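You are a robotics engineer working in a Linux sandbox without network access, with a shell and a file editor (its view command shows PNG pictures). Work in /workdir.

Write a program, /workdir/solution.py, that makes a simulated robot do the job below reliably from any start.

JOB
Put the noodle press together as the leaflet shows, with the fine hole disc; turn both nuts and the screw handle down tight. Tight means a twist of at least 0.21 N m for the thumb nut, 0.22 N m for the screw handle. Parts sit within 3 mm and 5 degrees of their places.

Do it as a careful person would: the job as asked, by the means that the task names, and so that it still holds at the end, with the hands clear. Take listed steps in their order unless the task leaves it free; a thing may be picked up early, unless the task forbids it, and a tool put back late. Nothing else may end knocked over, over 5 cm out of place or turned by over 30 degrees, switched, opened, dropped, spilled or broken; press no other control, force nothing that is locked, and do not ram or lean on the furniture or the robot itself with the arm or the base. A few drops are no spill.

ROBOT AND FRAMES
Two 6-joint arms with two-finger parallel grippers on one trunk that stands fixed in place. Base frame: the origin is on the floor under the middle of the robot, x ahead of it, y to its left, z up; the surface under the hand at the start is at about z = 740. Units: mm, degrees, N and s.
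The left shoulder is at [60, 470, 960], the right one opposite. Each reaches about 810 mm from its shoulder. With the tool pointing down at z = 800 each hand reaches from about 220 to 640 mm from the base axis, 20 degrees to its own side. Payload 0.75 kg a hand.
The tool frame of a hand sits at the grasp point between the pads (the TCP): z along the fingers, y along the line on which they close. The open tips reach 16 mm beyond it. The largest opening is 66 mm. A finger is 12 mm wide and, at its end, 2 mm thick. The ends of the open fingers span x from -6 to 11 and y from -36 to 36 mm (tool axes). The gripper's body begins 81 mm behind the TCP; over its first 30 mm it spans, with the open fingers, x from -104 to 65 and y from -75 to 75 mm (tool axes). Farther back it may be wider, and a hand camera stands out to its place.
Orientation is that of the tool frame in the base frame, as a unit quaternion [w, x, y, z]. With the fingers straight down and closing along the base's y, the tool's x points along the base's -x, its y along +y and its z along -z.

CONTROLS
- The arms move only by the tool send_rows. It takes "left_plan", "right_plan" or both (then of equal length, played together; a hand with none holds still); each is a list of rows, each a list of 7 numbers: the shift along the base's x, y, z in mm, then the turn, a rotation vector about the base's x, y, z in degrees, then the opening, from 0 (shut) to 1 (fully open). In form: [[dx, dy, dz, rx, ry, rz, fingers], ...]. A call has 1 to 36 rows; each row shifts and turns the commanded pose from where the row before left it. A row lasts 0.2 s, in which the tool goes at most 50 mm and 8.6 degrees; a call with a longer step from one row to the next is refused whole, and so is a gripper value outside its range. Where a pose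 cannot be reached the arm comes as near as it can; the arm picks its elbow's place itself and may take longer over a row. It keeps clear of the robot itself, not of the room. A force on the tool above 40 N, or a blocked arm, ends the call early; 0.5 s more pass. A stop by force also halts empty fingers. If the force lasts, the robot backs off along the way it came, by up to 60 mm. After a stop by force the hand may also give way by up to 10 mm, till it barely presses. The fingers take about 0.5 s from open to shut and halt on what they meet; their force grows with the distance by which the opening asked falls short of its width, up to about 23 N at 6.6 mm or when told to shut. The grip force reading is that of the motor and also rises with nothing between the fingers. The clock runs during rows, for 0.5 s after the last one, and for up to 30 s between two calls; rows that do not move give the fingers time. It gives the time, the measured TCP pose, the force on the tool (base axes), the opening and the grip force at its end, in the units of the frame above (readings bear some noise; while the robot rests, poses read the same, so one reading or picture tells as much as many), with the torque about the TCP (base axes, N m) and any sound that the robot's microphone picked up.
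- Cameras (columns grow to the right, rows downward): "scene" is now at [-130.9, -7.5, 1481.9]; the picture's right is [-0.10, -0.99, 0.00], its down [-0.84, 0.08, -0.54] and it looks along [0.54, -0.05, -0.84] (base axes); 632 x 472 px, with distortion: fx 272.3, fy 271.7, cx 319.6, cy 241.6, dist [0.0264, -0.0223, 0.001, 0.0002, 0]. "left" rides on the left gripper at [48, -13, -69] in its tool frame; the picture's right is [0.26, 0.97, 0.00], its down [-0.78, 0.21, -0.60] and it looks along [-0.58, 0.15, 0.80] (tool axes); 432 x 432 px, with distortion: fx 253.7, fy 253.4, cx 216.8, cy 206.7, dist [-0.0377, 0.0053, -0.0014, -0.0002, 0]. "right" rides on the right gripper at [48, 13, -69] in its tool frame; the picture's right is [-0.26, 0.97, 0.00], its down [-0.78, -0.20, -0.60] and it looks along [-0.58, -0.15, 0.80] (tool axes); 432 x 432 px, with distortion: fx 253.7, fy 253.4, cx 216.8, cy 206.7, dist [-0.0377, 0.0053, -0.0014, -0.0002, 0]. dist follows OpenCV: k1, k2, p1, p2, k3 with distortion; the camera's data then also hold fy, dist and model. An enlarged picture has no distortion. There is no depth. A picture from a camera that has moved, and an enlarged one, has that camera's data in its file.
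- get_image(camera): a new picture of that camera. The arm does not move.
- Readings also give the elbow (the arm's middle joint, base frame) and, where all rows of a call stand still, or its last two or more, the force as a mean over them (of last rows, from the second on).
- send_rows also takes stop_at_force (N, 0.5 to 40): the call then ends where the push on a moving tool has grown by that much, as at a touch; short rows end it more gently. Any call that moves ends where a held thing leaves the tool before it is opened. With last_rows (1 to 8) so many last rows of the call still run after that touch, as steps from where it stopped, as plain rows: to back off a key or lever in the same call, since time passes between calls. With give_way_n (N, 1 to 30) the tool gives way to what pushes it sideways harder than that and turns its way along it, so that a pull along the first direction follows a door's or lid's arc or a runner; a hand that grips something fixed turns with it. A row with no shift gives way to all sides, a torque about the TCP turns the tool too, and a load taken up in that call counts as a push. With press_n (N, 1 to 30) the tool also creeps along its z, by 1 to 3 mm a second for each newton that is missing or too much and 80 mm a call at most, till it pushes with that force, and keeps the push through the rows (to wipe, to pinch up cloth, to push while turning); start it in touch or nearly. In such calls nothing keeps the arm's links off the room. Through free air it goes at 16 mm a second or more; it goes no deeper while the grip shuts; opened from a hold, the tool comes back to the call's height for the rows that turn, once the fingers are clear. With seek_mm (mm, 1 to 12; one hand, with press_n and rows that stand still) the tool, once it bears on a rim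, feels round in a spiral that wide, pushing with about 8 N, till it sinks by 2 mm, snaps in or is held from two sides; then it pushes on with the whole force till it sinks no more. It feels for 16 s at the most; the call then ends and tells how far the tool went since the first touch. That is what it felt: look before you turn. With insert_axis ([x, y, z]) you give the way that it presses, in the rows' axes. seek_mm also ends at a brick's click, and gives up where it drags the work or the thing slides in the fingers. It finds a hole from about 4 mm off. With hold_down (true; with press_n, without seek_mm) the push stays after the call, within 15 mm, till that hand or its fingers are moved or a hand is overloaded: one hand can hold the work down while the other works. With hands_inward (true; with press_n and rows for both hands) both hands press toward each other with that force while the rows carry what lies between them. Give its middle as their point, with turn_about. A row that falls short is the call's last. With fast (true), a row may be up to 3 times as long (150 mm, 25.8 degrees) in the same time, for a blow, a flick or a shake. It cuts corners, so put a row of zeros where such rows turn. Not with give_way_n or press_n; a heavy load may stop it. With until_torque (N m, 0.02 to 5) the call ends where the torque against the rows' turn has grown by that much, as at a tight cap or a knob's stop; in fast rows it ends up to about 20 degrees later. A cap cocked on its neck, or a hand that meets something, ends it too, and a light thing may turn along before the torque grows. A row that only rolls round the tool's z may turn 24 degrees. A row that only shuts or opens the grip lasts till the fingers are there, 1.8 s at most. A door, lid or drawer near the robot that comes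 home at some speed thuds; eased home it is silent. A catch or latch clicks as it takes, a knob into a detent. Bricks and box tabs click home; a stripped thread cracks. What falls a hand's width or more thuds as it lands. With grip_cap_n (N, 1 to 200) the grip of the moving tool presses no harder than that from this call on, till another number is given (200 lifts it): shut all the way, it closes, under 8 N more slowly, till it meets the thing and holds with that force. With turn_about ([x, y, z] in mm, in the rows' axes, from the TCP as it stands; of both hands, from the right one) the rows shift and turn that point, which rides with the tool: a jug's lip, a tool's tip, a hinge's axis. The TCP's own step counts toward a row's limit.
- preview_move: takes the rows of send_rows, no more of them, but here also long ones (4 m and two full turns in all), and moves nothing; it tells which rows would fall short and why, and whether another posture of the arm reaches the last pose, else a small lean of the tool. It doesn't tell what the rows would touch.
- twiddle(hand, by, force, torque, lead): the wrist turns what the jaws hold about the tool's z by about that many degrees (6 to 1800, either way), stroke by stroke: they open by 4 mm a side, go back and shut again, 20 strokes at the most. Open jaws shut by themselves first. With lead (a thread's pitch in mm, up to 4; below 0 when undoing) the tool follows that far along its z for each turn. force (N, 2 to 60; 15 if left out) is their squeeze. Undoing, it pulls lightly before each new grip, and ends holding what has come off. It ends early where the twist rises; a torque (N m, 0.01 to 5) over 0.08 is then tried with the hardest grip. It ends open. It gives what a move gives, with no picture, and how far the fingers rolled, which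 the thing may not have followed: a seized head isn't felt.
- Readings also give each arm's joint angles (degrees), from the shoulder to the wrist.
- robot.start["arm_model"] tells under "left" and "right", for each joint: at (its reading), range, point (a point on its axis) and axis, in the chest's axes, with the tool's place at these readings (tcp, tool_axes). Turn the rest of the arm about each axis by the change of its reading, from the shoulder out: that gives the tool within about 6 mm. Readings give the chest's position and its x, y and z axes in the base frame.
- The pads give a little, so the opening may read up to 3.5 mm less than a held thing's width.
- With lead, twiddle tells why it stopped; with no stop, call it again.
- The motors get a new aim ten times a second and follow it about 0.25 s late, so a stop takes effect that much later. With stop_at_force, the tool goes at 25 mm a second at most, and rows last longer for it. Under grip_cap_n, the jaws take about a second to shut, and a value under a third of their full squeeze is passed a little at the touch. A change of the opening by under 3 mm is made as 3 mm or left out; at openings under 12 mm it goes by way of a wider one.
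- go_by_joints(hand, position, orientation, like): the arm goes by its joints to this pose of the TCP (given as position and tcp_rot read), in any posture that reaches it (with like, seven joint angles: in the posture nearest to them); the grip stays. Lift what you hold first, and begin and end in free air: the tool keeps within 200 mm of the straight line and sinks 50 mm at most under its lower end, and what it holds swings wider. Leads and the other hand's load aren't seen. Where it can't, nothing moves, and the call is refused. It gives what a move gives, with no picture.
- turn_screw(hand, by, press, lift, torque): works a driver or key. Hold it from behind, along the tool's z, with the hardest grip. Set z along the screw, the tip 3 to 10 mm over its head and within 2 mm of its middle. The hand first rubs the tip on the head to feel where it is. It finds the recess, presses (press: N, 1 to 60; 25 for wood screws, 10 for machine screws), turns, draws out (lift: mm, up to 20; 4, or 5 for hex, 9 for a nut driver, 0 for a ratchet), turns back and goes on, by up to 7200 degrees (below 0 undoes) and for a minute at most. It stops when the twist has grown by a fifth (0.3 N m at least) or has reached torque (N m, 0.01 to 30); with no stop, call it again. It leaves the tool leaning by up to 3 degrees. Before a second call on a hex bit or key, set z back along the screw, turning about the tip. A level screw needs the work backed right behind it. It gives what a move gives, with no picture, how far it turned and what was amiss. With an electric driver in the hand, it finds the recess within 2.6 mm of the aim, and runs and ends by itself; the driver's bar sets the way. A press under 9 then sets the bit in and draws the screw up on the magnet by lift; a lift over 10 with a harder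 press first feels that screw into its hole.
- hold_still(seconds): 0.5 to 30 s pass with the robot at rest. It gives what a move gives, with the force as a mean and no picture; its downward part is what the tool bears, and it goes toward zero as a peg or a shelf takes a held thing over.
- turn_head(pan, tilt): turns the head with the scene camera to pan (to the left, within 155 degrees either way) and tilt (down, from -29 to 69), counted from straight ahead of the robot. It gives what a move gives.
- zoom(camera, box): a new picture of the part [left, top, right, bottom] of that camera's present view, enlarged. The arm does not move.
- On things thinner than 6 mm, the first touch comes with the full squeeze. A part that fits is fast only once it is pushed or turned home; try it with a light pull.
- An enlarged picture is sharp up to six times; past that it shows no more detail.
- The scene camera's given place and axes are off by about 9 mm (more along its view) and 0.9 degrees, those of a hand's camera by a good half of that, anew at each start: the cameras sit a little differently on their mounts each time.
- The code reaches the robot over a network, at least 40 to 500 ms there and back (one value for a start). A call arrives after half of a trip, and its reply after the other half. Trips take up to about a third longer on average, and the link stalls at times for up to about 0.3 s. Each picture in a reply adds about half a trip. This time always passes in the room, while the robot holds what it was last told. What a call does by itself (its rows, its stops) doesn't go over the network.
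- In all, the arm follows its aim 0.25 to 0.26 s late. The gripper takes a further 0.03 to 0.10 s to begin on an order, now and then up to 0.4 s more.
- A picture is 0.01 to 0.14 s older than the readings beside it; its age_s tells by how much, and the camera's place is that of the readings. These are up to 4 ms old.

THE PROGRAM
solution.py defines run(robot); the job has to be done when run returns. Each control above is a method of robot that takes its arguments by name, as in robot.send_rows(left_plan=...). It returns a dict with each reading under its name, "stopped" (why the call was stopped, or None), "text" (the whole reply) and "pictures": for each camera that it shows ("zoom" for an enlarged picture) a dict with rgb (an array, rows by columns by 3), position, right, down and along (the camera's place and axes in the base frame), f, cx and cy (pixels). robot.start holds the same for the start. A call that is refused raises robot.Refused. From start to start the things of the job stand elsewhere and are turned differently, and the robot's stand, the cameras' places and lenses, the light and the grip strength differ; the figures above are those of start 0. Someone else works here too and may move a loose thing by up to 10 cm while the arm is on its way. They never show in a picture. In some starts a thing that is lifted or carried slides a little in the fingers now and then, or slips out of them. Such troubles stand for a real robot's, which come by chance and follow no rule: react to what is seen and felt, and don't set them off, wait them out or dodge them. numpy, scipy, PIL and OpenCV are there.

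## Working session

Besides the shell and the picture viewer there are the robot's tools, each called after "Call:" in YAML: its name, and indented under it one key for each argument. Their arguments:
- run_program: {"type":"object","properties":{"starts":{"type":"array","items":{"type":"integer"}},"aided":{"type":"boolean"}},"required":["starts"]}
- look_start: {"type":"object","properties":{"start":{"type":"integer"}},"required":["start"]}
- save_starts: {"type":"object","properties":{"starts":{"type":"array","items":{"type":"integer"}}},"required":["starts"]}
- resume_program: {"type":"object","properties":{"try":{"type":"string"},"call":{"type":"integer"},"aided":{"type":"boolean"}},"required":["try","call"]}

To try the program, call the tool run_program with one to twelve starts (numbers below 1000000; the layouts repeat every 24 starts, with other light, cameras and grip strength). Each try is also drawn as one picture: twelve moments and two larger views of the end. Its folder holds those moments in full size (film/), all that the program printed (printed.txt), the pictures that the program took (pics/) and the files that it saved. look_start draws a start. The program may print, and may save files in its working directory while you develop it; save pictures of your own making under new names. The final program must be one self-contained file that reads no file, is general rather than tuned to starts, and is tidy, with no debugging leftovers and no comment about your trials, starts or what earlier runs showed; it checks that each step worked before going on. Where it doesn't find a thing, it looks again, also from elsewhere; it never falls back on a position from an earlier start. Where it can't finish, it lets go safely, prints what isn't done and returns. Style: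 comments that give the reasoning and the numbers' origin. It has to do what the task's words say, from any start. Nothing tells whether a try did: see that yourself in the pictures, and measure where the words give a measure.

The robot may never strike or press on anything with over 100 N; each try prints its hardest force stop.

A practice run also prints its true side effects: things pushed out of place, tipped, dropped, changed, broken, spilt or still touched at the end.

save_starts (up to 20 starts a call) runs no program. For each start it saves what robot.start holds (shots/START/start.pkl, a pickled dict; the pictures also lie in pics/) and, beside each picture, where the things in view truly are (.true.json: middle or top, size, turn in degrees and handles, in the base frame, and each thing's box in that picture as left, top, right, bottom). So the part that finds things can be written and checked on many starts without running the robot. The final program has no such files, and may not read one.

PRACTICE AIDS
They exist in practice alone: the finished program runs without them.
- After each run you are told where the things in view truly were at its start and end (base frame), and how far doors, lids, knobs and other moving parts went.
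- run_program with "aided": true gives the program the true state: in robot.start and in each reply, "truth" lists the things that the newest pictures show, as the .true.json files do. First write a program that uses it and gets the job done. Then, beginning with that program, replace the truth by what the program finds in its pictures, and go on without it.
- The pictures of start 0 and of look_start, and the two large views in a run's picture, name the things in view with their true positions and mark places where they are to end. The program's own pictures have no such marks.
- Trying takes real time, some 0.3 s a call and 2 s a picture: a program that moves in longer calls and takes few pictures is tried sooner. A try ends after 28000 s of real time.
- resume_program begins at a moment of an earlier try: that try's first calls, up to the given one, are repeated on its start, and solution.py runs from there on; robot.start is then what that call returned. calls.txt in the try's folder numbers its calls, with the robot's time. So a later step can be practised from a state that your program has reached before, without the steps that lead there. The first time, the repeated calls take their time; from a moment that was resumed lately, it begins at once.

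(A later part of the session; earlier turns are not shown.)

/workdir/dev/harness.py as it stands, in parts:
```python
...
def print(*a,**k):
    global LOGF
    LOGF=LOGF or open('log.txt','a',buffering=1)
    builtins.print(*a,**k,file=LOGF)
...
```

```bash
cd /workdir && grep -n -B32 "TROUBLE" runs/034_start6/log.txt | sed -n '1,140p' | cut -c1-190
```

```text
62-    push short [-0.2 -8.1 -0.1] [9.9, 14.8, -10.9]
63-    [75] right sees frame   ok sc 0.77 n 297 sur 0.3 d [ 0.7 -1.3 -0.  -0.  -0.2 -0.8] err [ 4.8  3.7 -0. ] tilt 0.1/0
64-    push short [  1.1 -10.6   0.3] [6.6, 15.8, -10.4]
65-    [77] right sees frame   ok sc 0.74 n 300 sur 1.1 d [-0.4 -2.3  0.1  0.1 -0.  -2.2] err [5.2 3.  0. ] tilt 0.2/0
66-    push short [  0.1 -10.4  -0.4] [8.9, 15.9, -11.5]
67-    [79] right sees frame   ok sc 0.78 n 287 sur 1.0 d [-1.3 -1.6  0.1  0.   0.1 -2.2] err [4.5 3.5 0.1] tilt 0.2/0
68-    push short [ -2.1 -12.1  -0.4] [10.0, 16.6, -11.3]
69-    [81] right sees frame   ok sc 0.74 n 304 sur 0.3 d [ 0.1 -1.2  0.2  0.   0.1 -1.1] err [4.9 4.3 0.2] tilt 0.2/0
70-    push short [ -1.9 -11.3  -1. ] [11.1, 15.8, -10.8]
71-    [83] right sees frame   ok sc 0.73 n 306 sur 0.2 d [ 0.4 -1.2 -0.  -0.   0.  -0.9] err [4.7 3.8 0.2] tilt 0.2/0
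72-    [87] right sees frame   ok sc 0.74 n 517 sur 0.6 d [-0.4  0.  -0.1  0.2  0.2  0.4] err [ 5.9  3.9 -0. ] tilt 0.0/0
73-[87 t=146]   hauled [-0.6 -4.4  0.   0.1 -0.  -5. ]
74-    TRUTH press frame [458.0, -276.0, 850.0] -153.0 0 [740.0, 960.0]
75-[87 t=146] ADVANCED dish False [406.7 -14.2   0. ]
76-    [108] scene sees frame   ok sc 0.76 n 632 sur 1.0 d [-0.1 -1.4 -0.5  0.1  0.   0.3] err [ 5.5  3.1 -0. ] tilt 0.1/0
77-    [108] scene sees bar     ok sc 0.86 n 301 sur 0.0 d [ 0.  -0.  -0.2  0.   0.   0. ] err [5.6 3.8 6.1] tilt 0.0/0
78-    [108] scene sees dish    NO sc 0.40 n 361 sur 1.8 d [-3.1  1.4  1.6  0.  -0.  -5.1] err [3.  3.  0.5] tilt 0.0/0
79-    [108] scene sees screw   ok sc 0.73 n 154 sur 0.1 d [ 0.1 -0.2 -0.7  0.  -0.   0.1] err [ 6.6  1.4 -0.5] tilt 93.0/93
80-    [108] scene sees barrel  ok sc 0.79 n 187 sur 1.0 d [-4.6 -1.3  7.4  0.2 -0.1 30. ] err [-0.4  1.4  0. ] tilt 0.2/0
81-    [108] scene sees block   ok sc 0.79 n 183 sur 0.1 d [-0.6  0.6  0.8 -0.   0.   0. ]
82-    [108] scene sees piston  ok sc 0.67 n 148 sur 0.1 d [ 0.4  0.2 -0.2  0.  -0.   0. ] err [ 3.   2.1 -5.5] tilt 0.1/0
83-    [108] scene sees disc    ok sc 0.95 n 72 sur 0.3 d [-0.4  0.2 -0.6  0.  -0.   0.8] err [ -1.2 -97.1   0.5] tilt 0.0/0
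84-    [108] scene sees disc    ok sc 0.98 n 73 sur 0.1 d [ 0.3  0.  -0.6 -0.  -0.   1.8] err [1.  2.2 0.5] tilt 0.0/0
85-    [108] scene sees first nut ok sc 0.83 n 57 sur 0.1 d [-0.  -0.2 -0.2 -0.  -0.   2.7] err [3.8 2.1 1.8] tilt 0.1/0
86-    [108] scene sees second nut ok sc 0.83 n 29 sur 0.1 d [ 0.2  0.4 -0.1  0.   0.  -0. ] err [4.  4.5 1.8] tilt 0.0/0
87-== checkpoint 108 dish t=154 cpu=52
88-  rehearsed None 0 33.7
89-[108 t=154] PICK dish right from [490.9 132.8 740. ] tilt 44 w 3.5 back False
90-    [111] right sees dish    NO sc 0.08 n 321 sur 1.1 d [ 3.5  0.6  0.4  0.  -0.1  2.3] err [27.9 87.8  0.5] tilt 0.0/0
91-    [112] right sees dish    NO sc 0.09 n 274 sur 0.2 d [ 3.9  1.  -0.1 -0.   0.   1.2] err [27.9 87.8  0.5] tilt 0.0/0
92-    [113] right sees dish    NO sc 0.14 n 169 sur 20.5 d [-32.5 -33.9  -6.3   0.7  -0.7  -3.3] err [27.9 87.8  0.5] tilt 0.0/0
93-[113 t=180]   FORGET dish [490.9 132.8 740. ]
94:[113 t=180] TROUBLE the dish is not where it was
--
412-    [643] right sees second nut ok sc 0.63 n 155 sur 0.1 d [ 0.   0.  -0.1  0.   0.1  0. ] err [4.  3.4 1.3] tilt 0.4/1
413-[643 t=938]   lined [-0.1  0.1 -0.3  0.3  0.2  0.2]
414-    push short [ 0.4  0.1 -4.6] [12.8, 7.6, 2.6]
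415-    push short [ 0.3  0.1 -5.1] [9.8, 4.9, 1.6]
416-    push short [-0.5  1.2  1.7] [-14.1, -7.0, -5.1]
417-    settle right in 1: [-0.4  0.1  0.3  0.1 -0.   0.1]
418-    [648] right sees frame   NO sc 0.00 n 0 sur 0.0 d [0. 0. 0. 0. 0. 0.] err [ 4.5  2.6 -0.1] tilt 0.1/0
419-    [648] right sees second nut ok sc 0.61 n 156 sur 0.1 d [ 0.   0.  -0.1 -0.   0.1 -0. ] err [3.8 3.3 1.2] tilt 0.3/0
420-    settle right in 4: [-0.1 -0.5  0.1  0.1 -0.  -0.3]
421-    [653] right sees frame   NO sc 0.00 n 0 sur 0.0 d [0. 0. 0. 0. 0. 0.] err [ 4.5  2.6 -0.1] tilt 0.1/0
422-    [653] right sees second nut ok sc 0.59 n 155 sur 0.0 d [ 0.   0.  -0.1  0.   0.1 -0. ] err [3.5 3.6 1.7] tilt 0.2/1
423-[653 t=954]   lined [ 0.4  0.4  0.1 -0.   0.1  0.2]
424-    push short [-0.3  0.1 -6.3] [12.1, 6.4, 5.3]
425-    push short [-0.1  0.2 -8.5] [13.3, 6.9, 6.5]
426-    push short [-0.2  0.4  0.6] [-14.7, -6.7, -4.6]
427-    settle right in 1: [-0.4  0.1  0.4 -0.   0.3 -0.1]
428-    [658] right sees frame   NO sc 0.00 n 0 sur 0.0 d [0. 0. 0. 0. 0. 0.] err [ 4.5  2.6 -0.1] tilt 0.1/0
429-    [658] right sees second nut ok sc 0.61 n 155 sur 0.0 d [-0.  -0.  -0.  -0.   0.1 -0. ] err [3.6 3.3 1.4] tilt 0.1/1
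430-[658 t=962]   lined [ 0.4  0.  -0.2  0.  -0.2  0. ]
431-    push short [-0.2  0.3 -7.1] [13.1, 7.2, 5.6]
432-    push short [-0.2  0.3 -8.8] [12.3, 7.3, 5.9]
433-    push short [-0.3  0.5  0.8] [-5.3, -1.6, -1.2]
434-    settle right in 5: [-0.9  1.3  0.3  0.  -0.  -0.1]
435-    [667] right sees frame   NO sc 0.00 n 0 sur 0.0 d [0. 0. 0. 0. 0. 0.] err [ 4.5  2.6 -0.1] tilt 0.1/0
436-    [667] right sees second nut ok sc 0.64 n 156 sur 0.1 d [-0.1 -0.   0.1 -0.   0.2 -0. ] err [4.1 2.9 1.4] tilt 0.3/0
437-    settle right in 1: [ 0.5  0.1 -0.7  0.1 -0.1 -0.1]
438-    [669] right sees frame   NO sc 0.00 n 0 sur 0.0 d [0. 0. 0. 0. 0. 0.] err [ 4.5  2.6 -0.1] tilt 0.1/0
439-    [669] right sees second nut ok sc 0.62 n 156 sur 0.0 d [ 0.1  0.  -0.1  0.   0.  -0. ] err [4.1 3.3 1.6] tilt 0.2/1
440-[669 t=981]   lined [-0.   0.1  0.9 -0.1  0.1  0.1]
441-    push short [-0.4 -0.1 -5.4] [12.5, 7.5, 3.3]
442-    push short [-0.1  0.1 -8. ] [12.9, 6.9, 5.6]
443-    push short [ 0.1 -0.   0.7] [-13.4, -6.5, -5.0]
444:[672 t=987] TROUBLE the second nut does not go in
--
553-[929 t=1402]   stroke screw [0.6 5.1 0.5] off [ 0.3  0.3  1.7  0.2 -0.1 -0.1] open 17.5 20.2
554-    [934] right sees frame   ok sc 0.93 n 176 sur 0.4 d [-0.1  0.3 -1.2  0.   0.  -0. ] err [ 4.7  3.  -0.2] tilt 0.0/0
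555-    [934] right sees screw   ok sc 0.58 n 212 sur 0.2 d [-0.3 -0.1  0.3 -0.1  0.1  0.5] err [ 4.7  3.2 -1.3] tilt 0.3/0
556-    settle right in 2: [-0.  -0.5  0.2  0.   0.1  0.1]
557-[939 t=1419]   stroke screw [0.4 4.4 0.4] off [ 1.2  0.9  0.   0.3 -0.2  0.1] open 17.5 20.0
558-    [944] right sees frame   ok sc 0.94 n 179 sur 0.3 d [ 0.1  0.1 -1.   0.  -0.  -0. ] err [ 4.7  3.  -0.2] tilt 0.0/0
559-    [944] right sees screw   ok sc 0.65 n 210 sur 0.1 d [-0.3 -0.1  0.1 -0.1  0.1  0.4] err [ 4.6  3.1 -2.1] tilt 0.2/0
560-[947 t=1434]   stroke screw [0.3 3.6 0.2] off [ 0.9  0.3  0.5 -0.  -0.1 -0.3] open 17.5 20.1
561-    [952] right sees frame   ok sc 0.95 n 176 sur 0.3 d [-0.1  0.1 -1.   0.   0.   0. ] err [ 4.7  3.  -0.2] tilt 0.0/0
562-    [952] right sees screw   ok sc 0.59 n 209 sur 0.2 d [-0.3 -0.1  0.2 -0.   0.1  0.2] err [ 4.5  3.1 -1.9] tilt 0.1/0
563-    settle right in 2: [-0.1 -0.5 -0.8  0.3 -0.2 -0.1]
564-[957 t=1452]   stroke screw [0.2 2.9 0.1] off [ 0.1 -0.2 -0.4  0.1 -0.2 -0.3] open 17.5 20.2
565-    [962] right sees frame   ok sc 0.94 n 176 sur 0.4 d [-0.1  0.3 -1.1  0.   0.  -0. ] err [ 4.7  3.  -0.3] tilt 0.0/0
566-    [962] right sees screw   ok sc 0.48 n 212 sur 0.0 d [-0.1 -0.1 -0.1 -0.   0.   0.2] err [ 4.5  3.  -1.8] tilt 0.1/0
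567-[965 t=1466]   stroke screw [0.3 1.9 0.1] off [-1.  -1.1  0.6  0.1 -0.1 -0.1] open 17.5 20.1
568-    [970] right sees frame   ok sc 0.94 n 178 sur 0.3 d [ 0.2  0.2 -1.   0.  -0.  -0. ] err [ 4.7  3.  -0.3] tilt 0.0/0
569-    [970] right sees screw   ok sc 0.51 n 214 sur 0.3 d [ 0.1  0.1 -0.9  0.1  0.1  0.1] err [ 4.6  3.  -2.2] tilt 0.2/0
570-    settle right in 3: [-0.5  0.2  0.6  0.   0.  -0.1]
571-[976 t=1489]   stroke screw [0.3 0.6 0.2] off [ 0.8  0.1 -0.5  0.1 -0.2 -0.2] open 17.5 19.8
572-    [981] right sees frame   ok sc 0.93 n 176 sur 0.2 d [ 0.   0.3 -0.8  0.  -0.  -0. ] err [ 4.7  3.  -0.3] tilt 0.0/0
573-    [981] right sees screw   ok sc 0.54 n 190 sur 1.0 d [ 0.3  0.3 -1.6  0.1  0.1  0.1] err [ 4.8  3.1 -3. ] tilt 0.4/0
574-[984 t=1506]   stroke screw [ 0.4 -1.2  0.4] off [-0.4 -1.7 -0.4 -0.2 -0.   0.3] open 17.5 20.2
575-  !! stop at call 985 send_rows stopped in row 13 (right hand): the torque grew by the amount asked; the commanded pose is now the measured one
576-[998 t=1522]   TWIST 0.34 idle 0.06 17.5 19.9 78:-0.22/-53 80:0.28/-54 82:0.28/-57 85:0.28/-59 88:0.35/-62 91:0.39/-65 91:-0.02/-65
577-    [1001] right sees frame   ok sc 0.74 n 232 sur 0.1 d [-0.3 -0.2  0.3 -0.1 -0.   0. ] err [ 4.7  3.  -0.3] tilt 0.0/0
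578-    [1001] right sees screw   ok sc 0.55 n 196 sur 0.6 d [-0.2 -0.2  1.1 -0.1 -0.1  1.8] err [ 4.6  3.1 -2.9] tilt 0.2/0
579-[1001 t=1526] ADVANCED screw True [ 0.3 -1.1  0.2]
580-    [1022] scene sees frame   ok sc 0.80 n 465 sur 0.4 d [ 1.2 -0.5 -1.  -0.   0.   0.1] err [ 4.9  2.9 -0.3] tilt 0.0/0
581-    [1022] scene sees block   ok sc 0.84 n 183 sur 0.2 d [-0.7  0.7  1.   0.1  0.1  0.1]
582-    [1022] scene sees disc    ok sc 0.97 n 72 sur 0.1 d [ 0.3  0.  -0.5  0.   0.  -0.2] err [-106.3  269.2  -62.6] tilt 0.1/0
583-== checkpoint 1022 dish t=1531 cpu=134
584-[1022 t=1531]   FORGET dish [ 462.1 -273.6  753.8]
585:[1022 t=1531] TROUBLE the dish is not where it was put
586-Trying again, as the dish is not where it was put.
587-    [1042] scene sees frame   ok sc 0.80 n 467 sur 0.2 d [ 1.  -0.4 -1.   0.   0.   0. ] err [ 5.   2.9 -0.3] tilt 0.0/0
588-    [1042] scene sees block   ok sc 0.84 n 183 sur 0.2 d [-0.6  0.6  0.9  0.   0.   0. ]
589-    [1042] scene sees disc    ok sc 0.97 n 72 sur 0.1 d [ 0.3  0.  -0.5  0.   0.   0. ] err [-106.2  269.2  -62.6] tilt 0.2/0
590-    [1042] scene sees dish    NO sc 0.44 n 222 sur 0.3 d [-0.9  0.4  0.8  0.  -0.  -3.5] err [3.5 4.1 0.5] tilt 0.0/0
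591-== checkpoint 1042 dish t=1531 cpu=136
592-[1042 t=1531] PICK dish right from [ 462.5 -271.9  754. ] tilt 53 w 3.5 back False
593-    [1045] right sees dish    ok sc 0.79 n 162 sur 0.5 d [-0.5 -1.3  1.1 -0.1 -0.  -1.4] err [3.  2.8 0.5] tilt 0.0/0
594-    [1047] right sees dish    ok sc 0.85 n 300 sur 0.4 d [-0.   0.4 -0.3  0.1  0.1  0.3] err [3.1 3.1 0.5] tilt 0.0/0
595-    settle right in 4: [ 0.2 -0.3  0.2 -0.2  0.3 -0.1]
596-    [1052] right sees dish    ok sc 0.86 n 312 sur 0.3 d [-0.3 -0.1 -0.2  0.   0.1  1.6] err [2.8 3.1 0.5] tilt 0.0/0
597-    settle right in 5: [ 0.9  0.2 -1.7  0.2  0.1  0.1]
598-    [1058] right sees dish    ok sc 0.83 n 309 sur 0.1 d [ 0.2 -0.   0.1  0.   0.  -0.2] err [3.  3.  0.5] tilt 0.1/0
599-    [1063] right sees dish    ok sc 0.79 n 144 sur 0.6 d [ 0.2 -0.1 -1.2 -0.4  0.7 -0.2] err [ 3.1  1.6 -0.2] tilt 0.7/2
600-[1063 t=1590]   picked 4.6 19.8 in hand [-1.6  1.4  1.5 -0.4  0.7 -0.7]
601-[1063 t=1590] BRING dish
602-[1063 t=1590]   BACK OUT
603-    [1066] right sees dish    ok sc 0.84 n 338 sur 2.0 d [-0.4 -0.3 -0.8 -1.   0.9 -0.7] err [3.2 1.8 0.2] tilt 1.2/1
604-    [1067] right sees frame   ok sc 0.75 n 341 sur 0.9 d [ 0.2 -0.7 -0.1  0.2  0.1  0. ] err [ 5.3  2.5 -0.3] tilt 0.1/0
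605-    [1069] right sees frame   ok sc 0.77 n 399 sur 1.6 d [ 0.1 -0.2 -0.1  0.2  0.2  0.1] err [ 5.5  2.3 -0.3] tilt 0.2/0
606-    [1071] right sees frame   ok sc 0.78 n 331 sur 0.3 d [-0.3  0.2  0.2 -0.  -0.  -0.2] err [ 5.3  2.4 -0.3] tilt 0.2/0
607-    [1073] right sees frame   ok sc 0.77 n 234 sur 1.0 d [-0.3  0.4 -0.1  0.  -0.2  0.2] err [ 5.   2.6 -0.3] tilt 0.1/0
608-    settle right in 2: [ 0.1 -0.3 -1.3 -0.  -0.  -0.2]
609-    [1076] right sees frame   ok sc 0.75 n 118 sur 1.0 d [-0.2 -0.3  0.2 -0.1 -0.1 -0.1] err [ 4.9  2.5 -0.3] tilt 0.1/0
610-    [1076] right sees dish    ok sc 0.61 n 109 sur 0.2 d [ 0.1  0.1 -0.1 -0.   0.   0. ] err [ 3.1  3.4 -0.6] tilt 0.3/0
611-[1076 t=1613]   lined [0.3 0.4 1.3 0.1 0.2 0.3]
612-    push short [-0.7 -0.6 -0.6] [-5.6, -5.8, 3.5]
613-[1077 t=1615]   let go dish [ 1.5  0.7 15.1] tilt 0.2 tool [-43.9  16.2  32.9]
614-[1080 t=1621]   inserted
615-[1080 t=1621]   FORGET dish [ 462.8 -273.3  753.7]
616:[1080 t=1621] TROUBLE the dish is not where it was put
617-Trying again, as the dish is not where it was put.
618-    [1101] scene sees frame   ok sc 0.79 n 469 sur 0.3 d [ 1.  -0.1 -1.  -0.1  0.   0. ] err [ 5.2  2.7 -0.3] tilt 0.1/0
619-    [1101] scene sees block   ok sc 0.85 n 183 sur 0.3 d [-0.8  0.8  1.1  0.1  0.1  0. ]
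620-    [1101] scene sees disc    ok sc 0.97 n 72 sur 0.0 d [ 0.3  0.  -0.5  0.   0.  -0.2] err [-106.2  269.2  -62.6] tilt 0.2/0
621-    [1101] scene sees dish    NO sc 0.44 n 222 sur 0.4 d [-1.   0.3  0.9  0.  -0.   3.9] err [3.6 4.3 0.5] tilt 0.0/0
622-== checkpoint 1101 dish t=1628 cpu=144
623-[1101 t=1628] PICK dish right from [ 464.6 -270.7  754. ] tilt 53 w 3.5 back False
624-[1101 t=1628]   BACK OUT
```

```bash
cd /workdir && grep -v "scene sees" runs/034_start2/log.txt | sed -n '20,150p' | cut -c1-200
```

```text
    [28] left sees first nut ok sc 0.82 n 23 sur 0.3 d [ 0.8  0.4  0.1  0.  -0.   0. ] err [4.8 4.4 1.8] tilt 0.0/0
    [28] left sees second nut ok sc 0.68 n 15 sur 0.0 d [ 0.2  0.  -0.1  0.  -0.   0. ] err [4.2 3.8 1.8] tilt 0.0/0
    [32] right sees fingers ok sc 0.70 n 232 sur 2.6 d [-2.8  1.1  4.6  0.2  0.1 -0.1]
    [34] right sees fingers ok sc 0.72 n 216 sur 10.4 d [ 1.9  0.7 -4.4 -0.   0.1 -0.1]
    [36] right sees fingers ok sc 0.75 n 191 sur 2.7 d [ 0.3  0.1 -0.7 -0.   0.1  0.1]
    [38] right sees frame   ok sc 0.62 n 455 sur 2.7 d [-10.1  -0.1  -3.4   1.2   1.5  -0.7] err [ 2.4  1.2 -0. ] tilt 0.0/0
    [38] right sees dish    ok sc 0.68 n 74 sur 0.0 d [-0.3  0.1  0.4  0.1 -0.   0.1] err [ 1.7 -0.8  0.5] tilt 0.0/0
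    [38] right sees barrel  ok sc 0.90 n 46 sur 0.0 d [-0.4  0.4 -0.3 -0.   0.1 -3.8] err [ 1.6 -0.3  0. ] tilt 0.0/0
    [38] right sees disc    ok sc 0.93 n 18 sur 0.1 d [-0.4 -0.3 -0.  -0.  -0.   0.1] err [3.  1.4 0.5] tilt 0.0/0
    [38] right sees disc    NO sc 0.00 n 0 sur 0.0 d [0. 0. 0. 0. 0. 0.] err [2.2 0.9 0.5] tilt 0.0/0
    [38] right sees first nut NO sc 0.99 n 9 sur 0.0 d [-0. -0. -0.  0.  0. -0.] err [2.4 0.1 1.8] tilt 0.0/0
    [40] right sees frame   ok sc 0.70 n 431 sur 1.4 d [ 1.9  2.2  1.3  0.3 -0.2  0.2] err [ 3.1  1.4 -0. ] tilt 0.0/0
    [40] right sees dish    ok sc 0.60 n 67 sur 0.5 d [ 3.2 -3.3  2.1  0.2 -0.2 -0. ] err [ 2.7 -2.3  0.5] tilt 0.0/0
    [40] right sees barrel  ok sc 0.75 n 55 sur 0.3 d [ 1.1  1.1 -0.6 -0.1  0.   0.4] err [ 2.7 -0.2 -0. ] tilt 0.0/0
    [40] right sees piston  ok sc 0.72 n 93 sur 0.4 d [-0.7  0.1 -1.1  0.3 -0.  -0. ] err [ 1.6 -0.6 -5.5] tilt 0.0/0
    [40] right sees disc    ok sc 0.83 n 20 sur 0.0 d [ 0.1  0.1 -0.3 -0.  -0.   0. ] err [ 2.5 -0.2  0.5] tilt 0.0/0
    [40] right sees disc    ok sc 0.80 n 12 sur 0.0 d [ 0.2  0.1 -0.1 -0.  -0.   0. ] err [ 1.8 -0.8  0.5] tilt 0.0/0
    [40] right sees first nut ok sc 0.68 n 25 sur 0.0 d [-0.   0.1  0.  -0.  -0.   0. ] err [ 1.7 -1.5  1.8] tilt 0.0/0
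[40 t=66] WOKE near 325.0 missing []
== checkpoint 56 dish t=73 cpu=25
  rehearsed None 3 33.8
  rehearsed ('right', 39) 0 62.2
  rehearsed ('right', 33) 8 23.0
  rehearsed ('right', 38) 0 89.7
[56 t=73] PICK piston right from [446.9 -97.6 740. ] tilt 0 w 17.8 back False
    [59] right sees piston  ok sc 0.50 n 345 sur 1.5 d [-0.9 -1.   1.5  0.1  0.  -5.6] err [ 1.4  0.  -5.5] tilt 0.0/0
    [61] right sees piston  ok sc 0.63 n 348 sur 0.6 d [-0.2 -0.1  1.1  0.  -0.2  2.6] err [ 1.2 -0.1 -5.5] tilt 0.1/0
    settle right in 2: [ 0.2  0.2 -0.4  0.3 -0.1 -0. ]
    [64] right sees piston  ok sc 0.65 n 347 sur 0.5 d [-0.  -0.1  0.4  0.  -0.1  0.9] err [ 1.1 -0.2 -5.5] tilt 0.1/0
    [69] right sees piston  ok sc 0.70 n 311 sur 0.1 d [ 0.6  0.   0.3 -0.  -0.3  0. ] err [ 0.8 -0.3 -6. ] tilt 0.2/0
[69 t=125]   picked 16.8 30.8 in hand [-0.1 -0.  -1.2  0.1 -0.3 -0.2]
[69 t=125] LAY piston [ 445.9 -385.   740. ]
    [71] right sees piston  ok sc 0.66 n 313 sur 0.7 d [-0.   0.1  0.3  0.4 -0.5  0. ] err [ 0.4 -0.6 -4.9] tilt 1.1/0
    push short [-0.8  0.2 -4.9] [0.2, -0.8, 15.2]
[73 t=132]   let go piston None tilt 0.2 tool None
    [77] right sees piston  ok sc 0.72 n 348 sur 1.4 d [-0.4 -0.   1.   0.3 -0.2 -0. ] err [ 0.2 -0.1 -5.5] tilt 0.1/0
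[77 t=137] PICK screw right from [317.8 -39.3 754.1] tilt 3 w 12 back False
    [80] right sees screw   ok sc 0.62 n 298 sur 1.4 d [ 0.4 -1.9 -1.3 -0.2 -0.1  0.2] err [ 0.2  1.4 -0.4] tilt 93.0/93
    [82] right sees screw   ok sc 0.63 n 310 sur 0.2 d [-0.   0.2  0.2  0.   0.   0.2] err [ 0.3  1.6 -0.5] tilt 93.0/93
    settle right in 2: [-0.1  0.5  0.8  0.1 -0.1  0.4]
    [85] right sees screw   ok sc 0.65 n 298 sur 1.1 d [-0.1  0.1 -0.5  0.1  0.1  0.2] err [ 0.3  1.5 -0.5] tilt 93.1/93
    [90] right sees screw   ok sc 0.68 n 278 sur 0.5 d [-1.  -0.4  0.3  0.6 -0.2  0.3] err [ 0.4  2.1 -0.5] tilt 93.7/92
[90 t=157]   picked 10.9 31.0 in hand [-1.4  0.1 -0.9  0.7 -0.9 -0.5]
[90 t=157] LAY screw [ 573.7 -498.4  754.1]
    [92] right sees screw   ok sc 0.58 n 281 sur 0.4 d [-0.  -0.1 -0.5 -0.2  0.7 -0.2] err [ 2.6 -0.3 -0.6] tilt 92.3/92
    push short [-0.2 -0.  -2.7] [1.3, -0.1, 6.5]
[94 t=167]   let go screw None tilt 93.0 tool None
    [98] right sees screw   ok sc 0.67 n 267 sur 0.6 d [-0.5  0.4 -1.2  0.  -0.1  0. ] err [ 2.8  0.3 -0.5] tilt 93.0/93
[98 t=172] HAUL right 75.0 39 [-106.9 -213.     0.     0.    -0.  -109.9] ['piston', 'screw']
    [101] right sees frame   ok sc 0.74 n 472 sur 2.7 d [-1.8  2.5  3.1  0.3  0.2  0.4] err [2.1 0.7 0. ] tilt 0.1/0
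    settle right in 4: [-0.1  0.4 -0.6 -0.1 -0.1 -0.4]
    [106] right sees frame   ok sc 0.72 n 430 sur 0.1 d [ 0.2  0.   0.3  0.  -0.  -0. ] err [2.2 0.7 0. ] tilt 0.1/0
    push short [ 10.2 -13.   -0.3] [16.1, 20.1, -9.3]
    [110] right sees frame   ok sc 0.76 n 301 sur 0.3 d [-0.7 -1.   0.5 -0.1  0.   0.4] err [2.  0.1 0.2] tilt 0.1/0
    push short [ 25.2 -28.3  -0.4] [8.0, 22.3, -8.0]
    [112] right sees frame   ok sc 0.77 n 298 sur 1.0 d [-1.5  2.6  0.1  0.   0.   0.9] err [1.9 0.5 0.3] tilt 0.1/0
    push short [ 29.2 -31.    0.7] [-4.5, 13.9, -5.0]
    [114] right sees frame   ok sc 0.79 n 327 sur 3.2 d [-3.5  2.8 -0.2 -0.   0.   3.3] err [2.3 1.  0.2] tilt 0.2/0
    push short [ 24.4 -30.3   1.4] [6.0, 20.4, -7.5]
    [116] right sees frame   ok sc 0.78 n 346 sur 4.5 d [-3.6  4.7  0.2  0.1 -0.   3. ] err [2.6 0.9 0.4] tilt 0.1/0
  !! stop at call 117 send_rows stopped in row 4 (right hand): the held thing left the tool; the commanded pose is now the measured one
[117 t=202] TROUBLE a thing slipped out of the fingers
Trying again, as a thing slipped out of the fingers.
== checkpoint 136 dish t=211 cpu=86
  rehearsed None 3 59.4
  rehearsed ('right', 39) 8 25.2
  rehearsed ('right', 39) 8 24.7
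  rehearsed ('right', 37) 0 64.8
[136 t=211] PICK bar right from [ 619.6 -206.5  740. ] tilt 20 w 30 back False
    [139] right sees bar     ok sc 0.87 n 323 sur 1.0 d [ 0.3  0.3 -1.7  0.1 -0.1 -0.1] err [0.6 0.5 6.1] tilt 0.0/0
    [141] right sees bar     ok sc 0.86 n 339 sur 0.6 d [-0.1 -0.4 -0.6 -0.   0.   0.1] err [0.5 0.3 6.1] tilt 0.0/0
    settle right in 4: [-0.4  0.3 -0.2  0.  -0.  -0.1]
    [146] right sees bar     ok sc 0.81 n 335 sur 0.3 d [-0.2 -0.3 -0.4 -0.  -0.   0. ] err [0.4 0.1 6.1] tilt 0.0/0
    [151] right sees bar     ok sc 0.76 n 324 sur 1.3 d [ 0.1 -0.7 -0.4  1.2 -1.4 -0.2] err [0.7 0.6 6.9] tilt 0.7/1
[151 t=266]   picked 29.7 30.5 in hand [-0.5 -0.3  1.1 -0.7  1.4 -0.4]
[151 t=266] LAY bar [ 440. -560.  740.]
  !! stop at call 152 send_rows stopped in row 6 (right hand): the force on the tool passed its limit at 40 N (the readings are from after the stop); the commanded pose is now the measured one
[152 t=268] TROUBLE the right hand met something
Trying again, as the right hand met something.
[152 t=268]   PUT ASIDE
[152 t=268] LAY bar [ 405. -490.  740.]
  !! stop at call 153 send_rows stopped in row 6 (right hand): the force on the tool passed its limit at 40 N (the readings are from after the stop); the commanded pose is now the measured one
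[153 t=270] TROUBLE the right hand met something
[153 t=270] SETDOWN bar
[154 t=277] TROUBLE the right hand cannot reach that far
Trying again, as the right hand cannot reach that far.
  !! stop at call 155 send_rows stopped in row 5 (right hand): the force on the tool passed its limit at 40 N (the readings are from after the stop); the commanded pose is now the measured one
[155 t=278] TROUBLE the right hand met something
Trying again, as the right hand met something.
  !! stop at call 156 send_rows stopped in row 4 (right hand): the force on the tool passed its limit at 40 N (the readings are from after the stop); the commanded pose is now the measured one
[156 t=280] TROUBLE the right hand met something
Trying again, as the right hand met something.
[156 t=280]   PUT ASIDE
[156 t=280] LAY bar [ 405. -490.  740.]
  !! stop at call 157 send_rows stopped in row 6 (right hand): the force on the tool passed its limit at 40 N (the readings are from after the stop); the commanded pose is now the measured one
[157 t=282] TROUBLE the right hand met something
[157 t=282] SETDOWN bar
  !! stop at call 158 send_rows stopped in row 5 (right hand): the force on the tool passed its limit at 40 N (the readings are from after the stop); the commanded pose is now the measured one
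[158 t=284] TROUBLE the right hand met something
Trying again, as the right hand met something.
  !! stop at call 159 send_rows stopped in row 4 (right hand): the force on the tool passed its limit at 40 N (the readings are from after the stop); the commanded pose is now the measured one
[159 t=285] TROUBLE the right hand met something
Trying again, as the right hand met something.
  !! stop at call 160 send_rows stopped in row 4 (right hand): the force on the tool passed its limit at 40 N (the readings are from after the stop); the commanded pose is now the measured one
[160 t=286] TROUBLE the right hand met something
Trying again, as the right hand met something.
[160 t=286]   PUT ASIDE
[160 t=286] LAY bar [ 405. -490.  740.]
[160 t=286]   BACK OUT
    [163] right sees bar     ok sc 0.84 n 324 sur 13.2 d [ 0.4 -0.1  2.9  3.9  2.1 -0.1] err [ 1.5 -0.7  4.2] tilt 4.0/4
    push short [-1.4 -0.4 -4.1] [-10.5, 0.3, 8.6]
[165 t=299]   let go bar None tilt 0.2 tool None
    [169] right sees bar     ok sc 0.84 n 328 sur 2.4 d [ 3.1  1.8 -1.9  0.2 -0.   0.7] err [ 0.4 -0.4  6.1] tilt 0.0/0
== checkpoint 185 dish t=307 cpu=177
  rehearsed None 3 59.5
  rehearsed ('right', 39) 8 18.8
  rehearsed ('right', 39) 8 18.7
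  rehearsed ('right', 37) 0 58.5
[185 t=307] HAUL right -75.0 37 [-104.4 -161.5    0.     0.     0.    64.8] []
    [188] right sees frame   ok sc 0.81 n 371 sur 1.1 d [-1.  -0.2  0.8  0.2 -0.1  0.3] err [ 2.3  0.8 -0. ] tilt 0.1/0
    settle right in 2: [-0.2  0.   0.9 -0.2 -0.2 -0.2]
    [191] right sees frame   ok sc 0.87 n 347 sur 0.2 d [-0.3 -0.2  0.2  0.  -0.  -0. ] err [ 2.1  0.6 -0. ] tilt 0.1/0
    push short [ 15.2 -13.5  -0.2] [9.0, 19.5, -6.7]
    [195] right sees frame   ok sc 0.86 n 215 sur 0.1 d [-0.6  0.2  0.3  0.1 -0.  -0.3] err [1.7 0.6 0.1] tilt 0.1/0
    push short [ 44.1 -37.5  -0.3] [0.2, 24.8, -7.3]
    [197] right sees frame   ok sc 0.85 n 218 sur 0.2 d [-0.9  0.3  0.1 -0.  -0.  -0.7] err [1.3 0.7 0.2] tilt 0.1/0
[197 t=359] TROUBLE the frame does not follow
Trying again, as the frame does not follow.
== checkpoint 216 dish t=370 cpu=213
  rehearsed None 3 59.8
  rehearsed ('right', 38) 8 18.6
```

View /workdir/runs/034_start2/film.png

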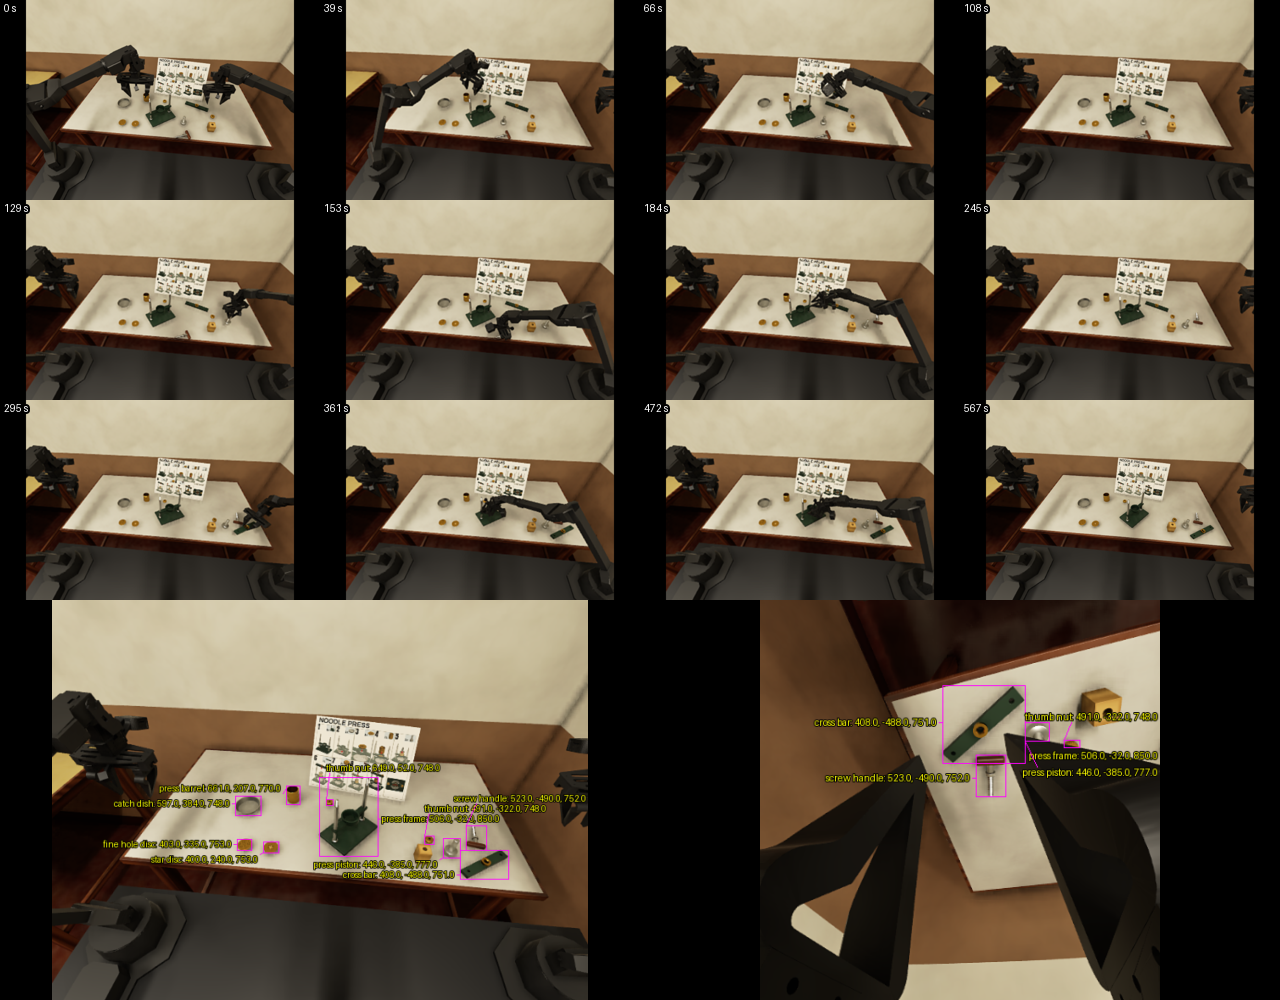

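```bash
cd /workdir && python3 - <<'E'
import json
for run,lo,hi in (('034_start2',107,120),('034_start2',149,166),('034_start2',192,200),('034_start5',336,350)):
    print(run)
    for l in open(f'runs/{run}/readings.txt'):
        r=json.loads(l)
        if lo<=r[0]<=hi: print(r[0],r[1],r[2][0],r[3],*r[4:10],(r[10] or '')[:60])
E
grep -n "push short\|HAUL\|TROUBLE" runs/034_start2/log.txt | sed -n '30,80p' | cut -c1-150; cat runs/034_start2/printed.txt | tail -20
```

```text
034_start2
107 188.2 r 7 [540.4, 1.5, 842.4] [32.5, 58.9, 0.0, 52.9, 64.2, 50.6, 89.3] [-11.6, -8.3, 3.2] [0.06, 0.12, 0.15] 35.8 0.1 
108 189.5 r 2 [541.8, 1.4, 842.2] [32.5, 59.1, 0.0, 52.4, 63.7, 50.7, 89.9] [-14.0, -8.5, 2.5] [0.04, -0.06, -0.21] 13.4 31.4 
109 191.3 r 6 [538.3, -4.4, 842.5] [31.9, 58.2, 0.0, 54.5, 65.3, 51.5, 87.3] [16.1, 20.1, -9.3] [0.14, 0.01, -0.16] 13.4 30.7 
111 194.2 r 9 [537.4, -21.6, 842.9] [30.1, 57.2, 0.0, 56.7, 66.0, 54.4, 84.4] [8.0, 22.3, -8.0] [0.07, -0.08, -0.22] 13.7 31.4 
113 197.0 r 9 [549.2, -54.1, 841.9] [26.6, 56.8, 0.0, 57.4, 64.6, 58.2, 81.5] [-4.5, 13.9, -5.0] [0.21, -0.27, -0.01] 14.0 30.7 
115 199.2 r 6 [556.3, -77.4, 841.2] [24.1, 55.8, 0.0, 59.8, 65.3, 59.3, 79.4] [6.0, 20.4, -7.5] [0.06, -0.14, -0.12] 13.7 30.7 
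117 201.5 r 6 [573.3, -121.4, 844.5] [19.7, 52.6, 0.0, 65.4, 66.2, 58.1, 76.2] [-2.9, -0.2, -1.0] [0.03, -0.05, -0.12] 0.0 24.2 stopped in row 4 (right hand): the held thing left the tool;
118 202.9 r 4 [573.4, -121.4, 844.6] [19.7, 52.6, 0.0, 65.3, 66.2, 58.1, 76.2] [-2.7, -0.4, -0.3] [0.03, -0.03, -0.14] 0.0 24.3 
119 204.2 r 2 [573.5, -121.5, 844.6] [19.7, 52.6, 0.0, 65.3, 66.2, 58.1, 76.2] [-2.7, -2.5, 0.9] [0.03, 0.01, -0.02] 36.1 0.1 
120 206.2 r 7 [576.2, -160.9, 873.5] [15.5, 47.6, 0.0, 69.6, 65.7, 61.5, 73.6] [13.0, 3.8, -5.5] [0.01, -0.09, -0.15] 36.1 0.1 
034_start2
149 264.1 r 4 [619.1, -216.2, 759.1] [19.1, 59.0, 0.0, 54.3, 20.7, 54.0, 123.2] [1.9, -0.1, 10.1] [-0.02, 0.48, 0.29] 29.7 31.1 
150 266.0 r 6 [611.6, -219.8, 760.3] [19.1, 58.4, 0.0, 54.9, 19.7, 55.9, 124.5] [21.7, 7.2, -12.5] [0.16, -0.21, -0.12] 29.7 30.5 
152 268.1 r 31 [600.8, -259.9, 760.3] [15.8, 56.6, 0.0, 57.8, 18.6, 60.5, 110.8] [-6.6, -2.4, -1.0] [-0.3, 0.16, 0.1] 30.0 31.1 stopped in row 6 (right hand): the force on the tool passed 
153 270.1 r 20 [564.8, -329.3, 763.3] [9.3, 51.0, 0.0, 68.5, 18.4, 64.8, 94.2] [-10.7, -1.1, -2.8] [-0.06, 0.2, 0.03] 29.7 31.3 stopped in row 6 (right hand): the force on the tool passed 
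154 276.9 r 36 [595.3, -221.6, 843.0] [23.4, 69.6, 0.0, 14.2, 4.4, 99.2, -65.3] [-2.3, -0.8, -3.6] [0.04, 0.04, -0.04] 29.7 31.3 
155 278.5 r 21 [579.1, -252.0, 803.8] [21.4, 69.5, 0.0, 22.4, 4.0, 99.3, -59.5] [-11.8, -4.4, -4.1] [0.0, -0.15, -0.02] 29.7 31.2 stopped in row 5 (right hand): the force on the tool passed 
156 279.9 r 21 [570.6, -266.7, 790.2] [20.5, 69.4, 0.0, 25.7, 3.4, 99.8, -55.7] [-11.5, -4.1, -3.6] [-0.08, 0.11, 0.01] 29.7 31.2 stopped in row 4 (right hand): the force on the tool passed 
157 281.8 r 26 [551.8, -273.2, 792.3] [20.5, 69.4, 0.0, 26.6, 3.6, 104.7, -55.7] [7.4, 1.8, -4.0] [0.02, 0.08, 0.0] 29.7 31.2 stopped in row 6 (right hand): the force on the tool passed 
158 283.6 r 13 [549.9, -264.5, 779.2] [21.6, 69.2, 0.0, 29.3, 3.2, 101.3, -45.5] [-3.3, -1.7, -2.5] [0.0, 0.07, -0.03] 29.7 30.8 stopped in row 5 (right hand): the force on the tool passed 
159 284.9 r 20 [542.6, -276.1, 773.3] [20.9, 67.2, 0.0, 34.7, 2.8, 99.5, -44.0] [-14.9, -5.9, -2.5] [-0.05, 0.16, -0.01] 30.0 31.0 stopped in row 4 (right hand): the force on the tool passed 
160 286.3 r 20 [535.2, -289.3, 765.5] [19.8, 66.7, 0.0, 38.0, 2.7, 99.2, -42.1] [-12.4, -4.8, -2.1] [-0.08, 0.14, 0.02] 29.7 31.0 stopped in row 4 (right hand): the force on the tool passed 
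161 289.2 r 9 [540.4, -285.7, 812.2] [19.9, 64.0, 0.0, 34.1, 2.8, 105.0, -41.9] [2.6, 0.9, -9.1] [0.14, -0.21, -0.02] 29.7 31.0 
162 295.3 r 27 [408.0, -490.7, 808.5] [-11.6, 24.0, 0.0, 111.2, 17.0, 58.7, 40.0] [1.9, 0.3, -1.0] [-0.01, 0.1, 0.09] 29.7 31.0 
164 297.7 r 7 [405.8, -493.5, 763.1] [-10.6, 28.5, 0.0, 114.4, 16.1, 47.7, 40.4] [2.4, 0.0, -1.9] [0.07, 0.18, 0.03] 29.7 30.4 
165 299.3 r 5 [408.6, -493.0, 757.8] [-10.6, 29.6, 0.0, 113.9, 16.6, 47.2, 39.5] [-10.5, 0.3, 8.6] [0.08, 0.07, 0.07] 29.7 30.9 
166 300.8 r 4 [410.3, -493.0, 757.9] [-10.6, 29.8, 0.0, 113.5, 16.6, 47.3, 39.3] [-5.9, 1.9, -1.3] [-0.14, -0.2, -0.01] 29.7 30.9 
034_start2
192 353.4 r 6 [480.1, 61.5, 840.0] [45.7, 51.9, 0.0, 61.7, 42.9, 31.3, 122.8] [-8.4, -8.8, 2.7] [0.08, -0.12, -0.13] 35.8 0.0 
193 354.6 r 2 [480.2, 62.0, 840.2] [45.8, 52.0, 0.0, 61.4, 41.9, 31.3, 123.9] [-8.9, -9.6, 3.6] [0.11, 0.0, -0.08] 13.7 30.9 
194 356.3 r 5 [477.9, 60.2, 840.5] [45.4, 51.8, 0.0, 61.7, 44.1, 32.7, 121.0] [9.0, 19.5, -6.7] [0.05, -0.19, -0.13] 13.7 31.3 
196 359.1 r 9 [473.9, 53.3, 841.0] [44.3, 51.3, 0.0, 62.8, 47.5, 35.5, 115.4] [0.2, 24.8, -7.3] [0.16, -0.22, -0.14] 13.7 30.9 
198 360.9 r 4 [472.0, 51.9, 841.3] [44.3, 51.1, 0.0, 62.6, 46.2, 36.5, 116.2] [-6.7, -4.4, -8.6] [0.12, -0.22, -0.14] 13.7 31.0 
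199 362.2 r 2 [471.9, 53.6, 843.5] [44.3, 51.1, 0.0, 62.5, 47.0, 36.5, 116.1] [-0.4, -0.6, -2.5] [-0.1, 0.13, 0.16] 35.8 0.0 
200 364.2 r 7 [461.1, 16.1, 863.7] [42.2, 42.3, 0.0, 75.5, 52.0, 34.9, 108.6] [8.4, 7.9, -4.5] [0.07, -0.05, -0.03] 35.8 0.1 
034_start5
336 441.6 l 5 [533.9, -44.5, 762.5] [46.1, 63.8, 0.0, 51.4, 11.1, 23.7, -18.4] [-5.7, 6.8, 3.2] [0.17, 0.11, -0.04] 43.7 0.0 
337 442.9 l 2 [533.9, -44.7, 762.5] [46.1, 63.8, 0.0, 51.3, 10.9, 23.7, -18.3] [-7.2, 9.5, 5.9] [0.09, 0.23, -0.02] 29.8 22.8 
338 444.3 l 4 [534.0, -44.8, 762.4] [46.1, 63.9, 0.0, 51.2, 10.9, 23.7, -18.2] [-7.0, 7.0, 5.1] [0.05, 0.2, -0.04] 29.8 22.9 
339 446.2 l 6 [529.1, -39.7, 764.5] [46.2, 62.7, 0.0, 52.1, 9.3, 26.1, -16.7] [17.0, -16.2, -12.3] [-0.27, -0.16, 0.07] 29.8 23.4 
341 448.1 l 23 [519.8, -19.9, 763.3] [46.0, 60.0, 0.0, 55.5, 5.1, 30.6, -8.7] [-9.2, 10.1, 0.6] [0.21, 0.12, 0.02] 29.8 23.1 stopped in row 5 (left hand): the force on the tool passed i
342 449.8 l 30 [525.1, 13.8, 761.5] [43.6, 58.2, 0.0, 57.7, 4.8, 35.7, -8.1] [-9.8, 9.9, -0.1] [0.26, 0.05, 0.11] 30.1 22.8 stopped in row 5 (left hand): the force on the tool passed i
343 451.6 l 33 [514.0, 15.8, 764.8] [44.3, 58.1, 0.0, 55.6, 3.4, 42.3, -5.3] [3.2, -2.9, -1.9] [0.2, 0.14, -0.06] 29.8 23.0 stopped in row 6 (left hand): the arm was blocked; the comma
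344 453.1 l 11 [482.5, 27.9, 761.4] [45.7, 56.1, 0.0, 58.4, 2.4, 49.1, -4.9] [-9.9, 9.8, -0.4] [0.18, 0.19, -0.12] 29.8 22.9 stopped in row 5 (left hand): the force on the tool passed i
345 454.7 l 25 [492.5, 69.7, 761.7] [42.2, 54.3, 0.0, 61.2, 2.1, 53.0, -4.2] [-9.7, 8.9, -1.1] [0.25, 0.09, 0.15] 30.1 23.1 stopped in row 5 (left hand): the force on the tool passed i
346 460.2 l 24 [285.7, 461.9, 1116.2] [2.3, -25.1, 0.0, 103.7, -0.3, 100.0, 1.5] [8.1, -0.2, -1.6] [-0.04, -0.19, 0.01] 29.8 22.7 
247:[261 t=490] TROUBLE the frame does not follow
268:[280 t=501] HAUL right -75.0 32 [-109.4 -139.     0.    -0.     0.    64.4] []
272:    push short [ 13.6 -13.2  -0.3] [7.4, 18.1, -6.1]
274:    push short [ 35.  -26.9   0.1] [-1.2, 21.3, -6.6]
276:    push short [ 57.3 -53.7  -0.1] [-23.9, 10.0, 0.5]
278:[295 t=558] TROUBLE the frame does not follow
279:[298 t=563] TROUBLE the frame does not follow
lay piston; lay screw; haul right 390; !117 a thing slipped out of the fingers; lay bar; !152 the right hand met something; lay bar; !153 the right hand met something; SETDOWN bar; !154 the right hand cannot reach that far; !155 the right hand met something; !156 the right hand met something; lay bar; !157 the right hand met something; SETDOWN bar; !158 the right hand met something; !159 the right hand met something; !160 the right hand met something; lay bar; backout; haul right 370; !197 the frame does not follow; haul right 360; !228 the frame does not follow; haul right 350; !261 the frame does not follow; haul right 320; !295 the frame does not follow; !298 the frame does not follow
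[299 t=567] END cpu 538 rss 302 pending ['dish', 'disc', 'barrel', 'piston', 'bar', 'first nut', 'second nut', 'screw']
```

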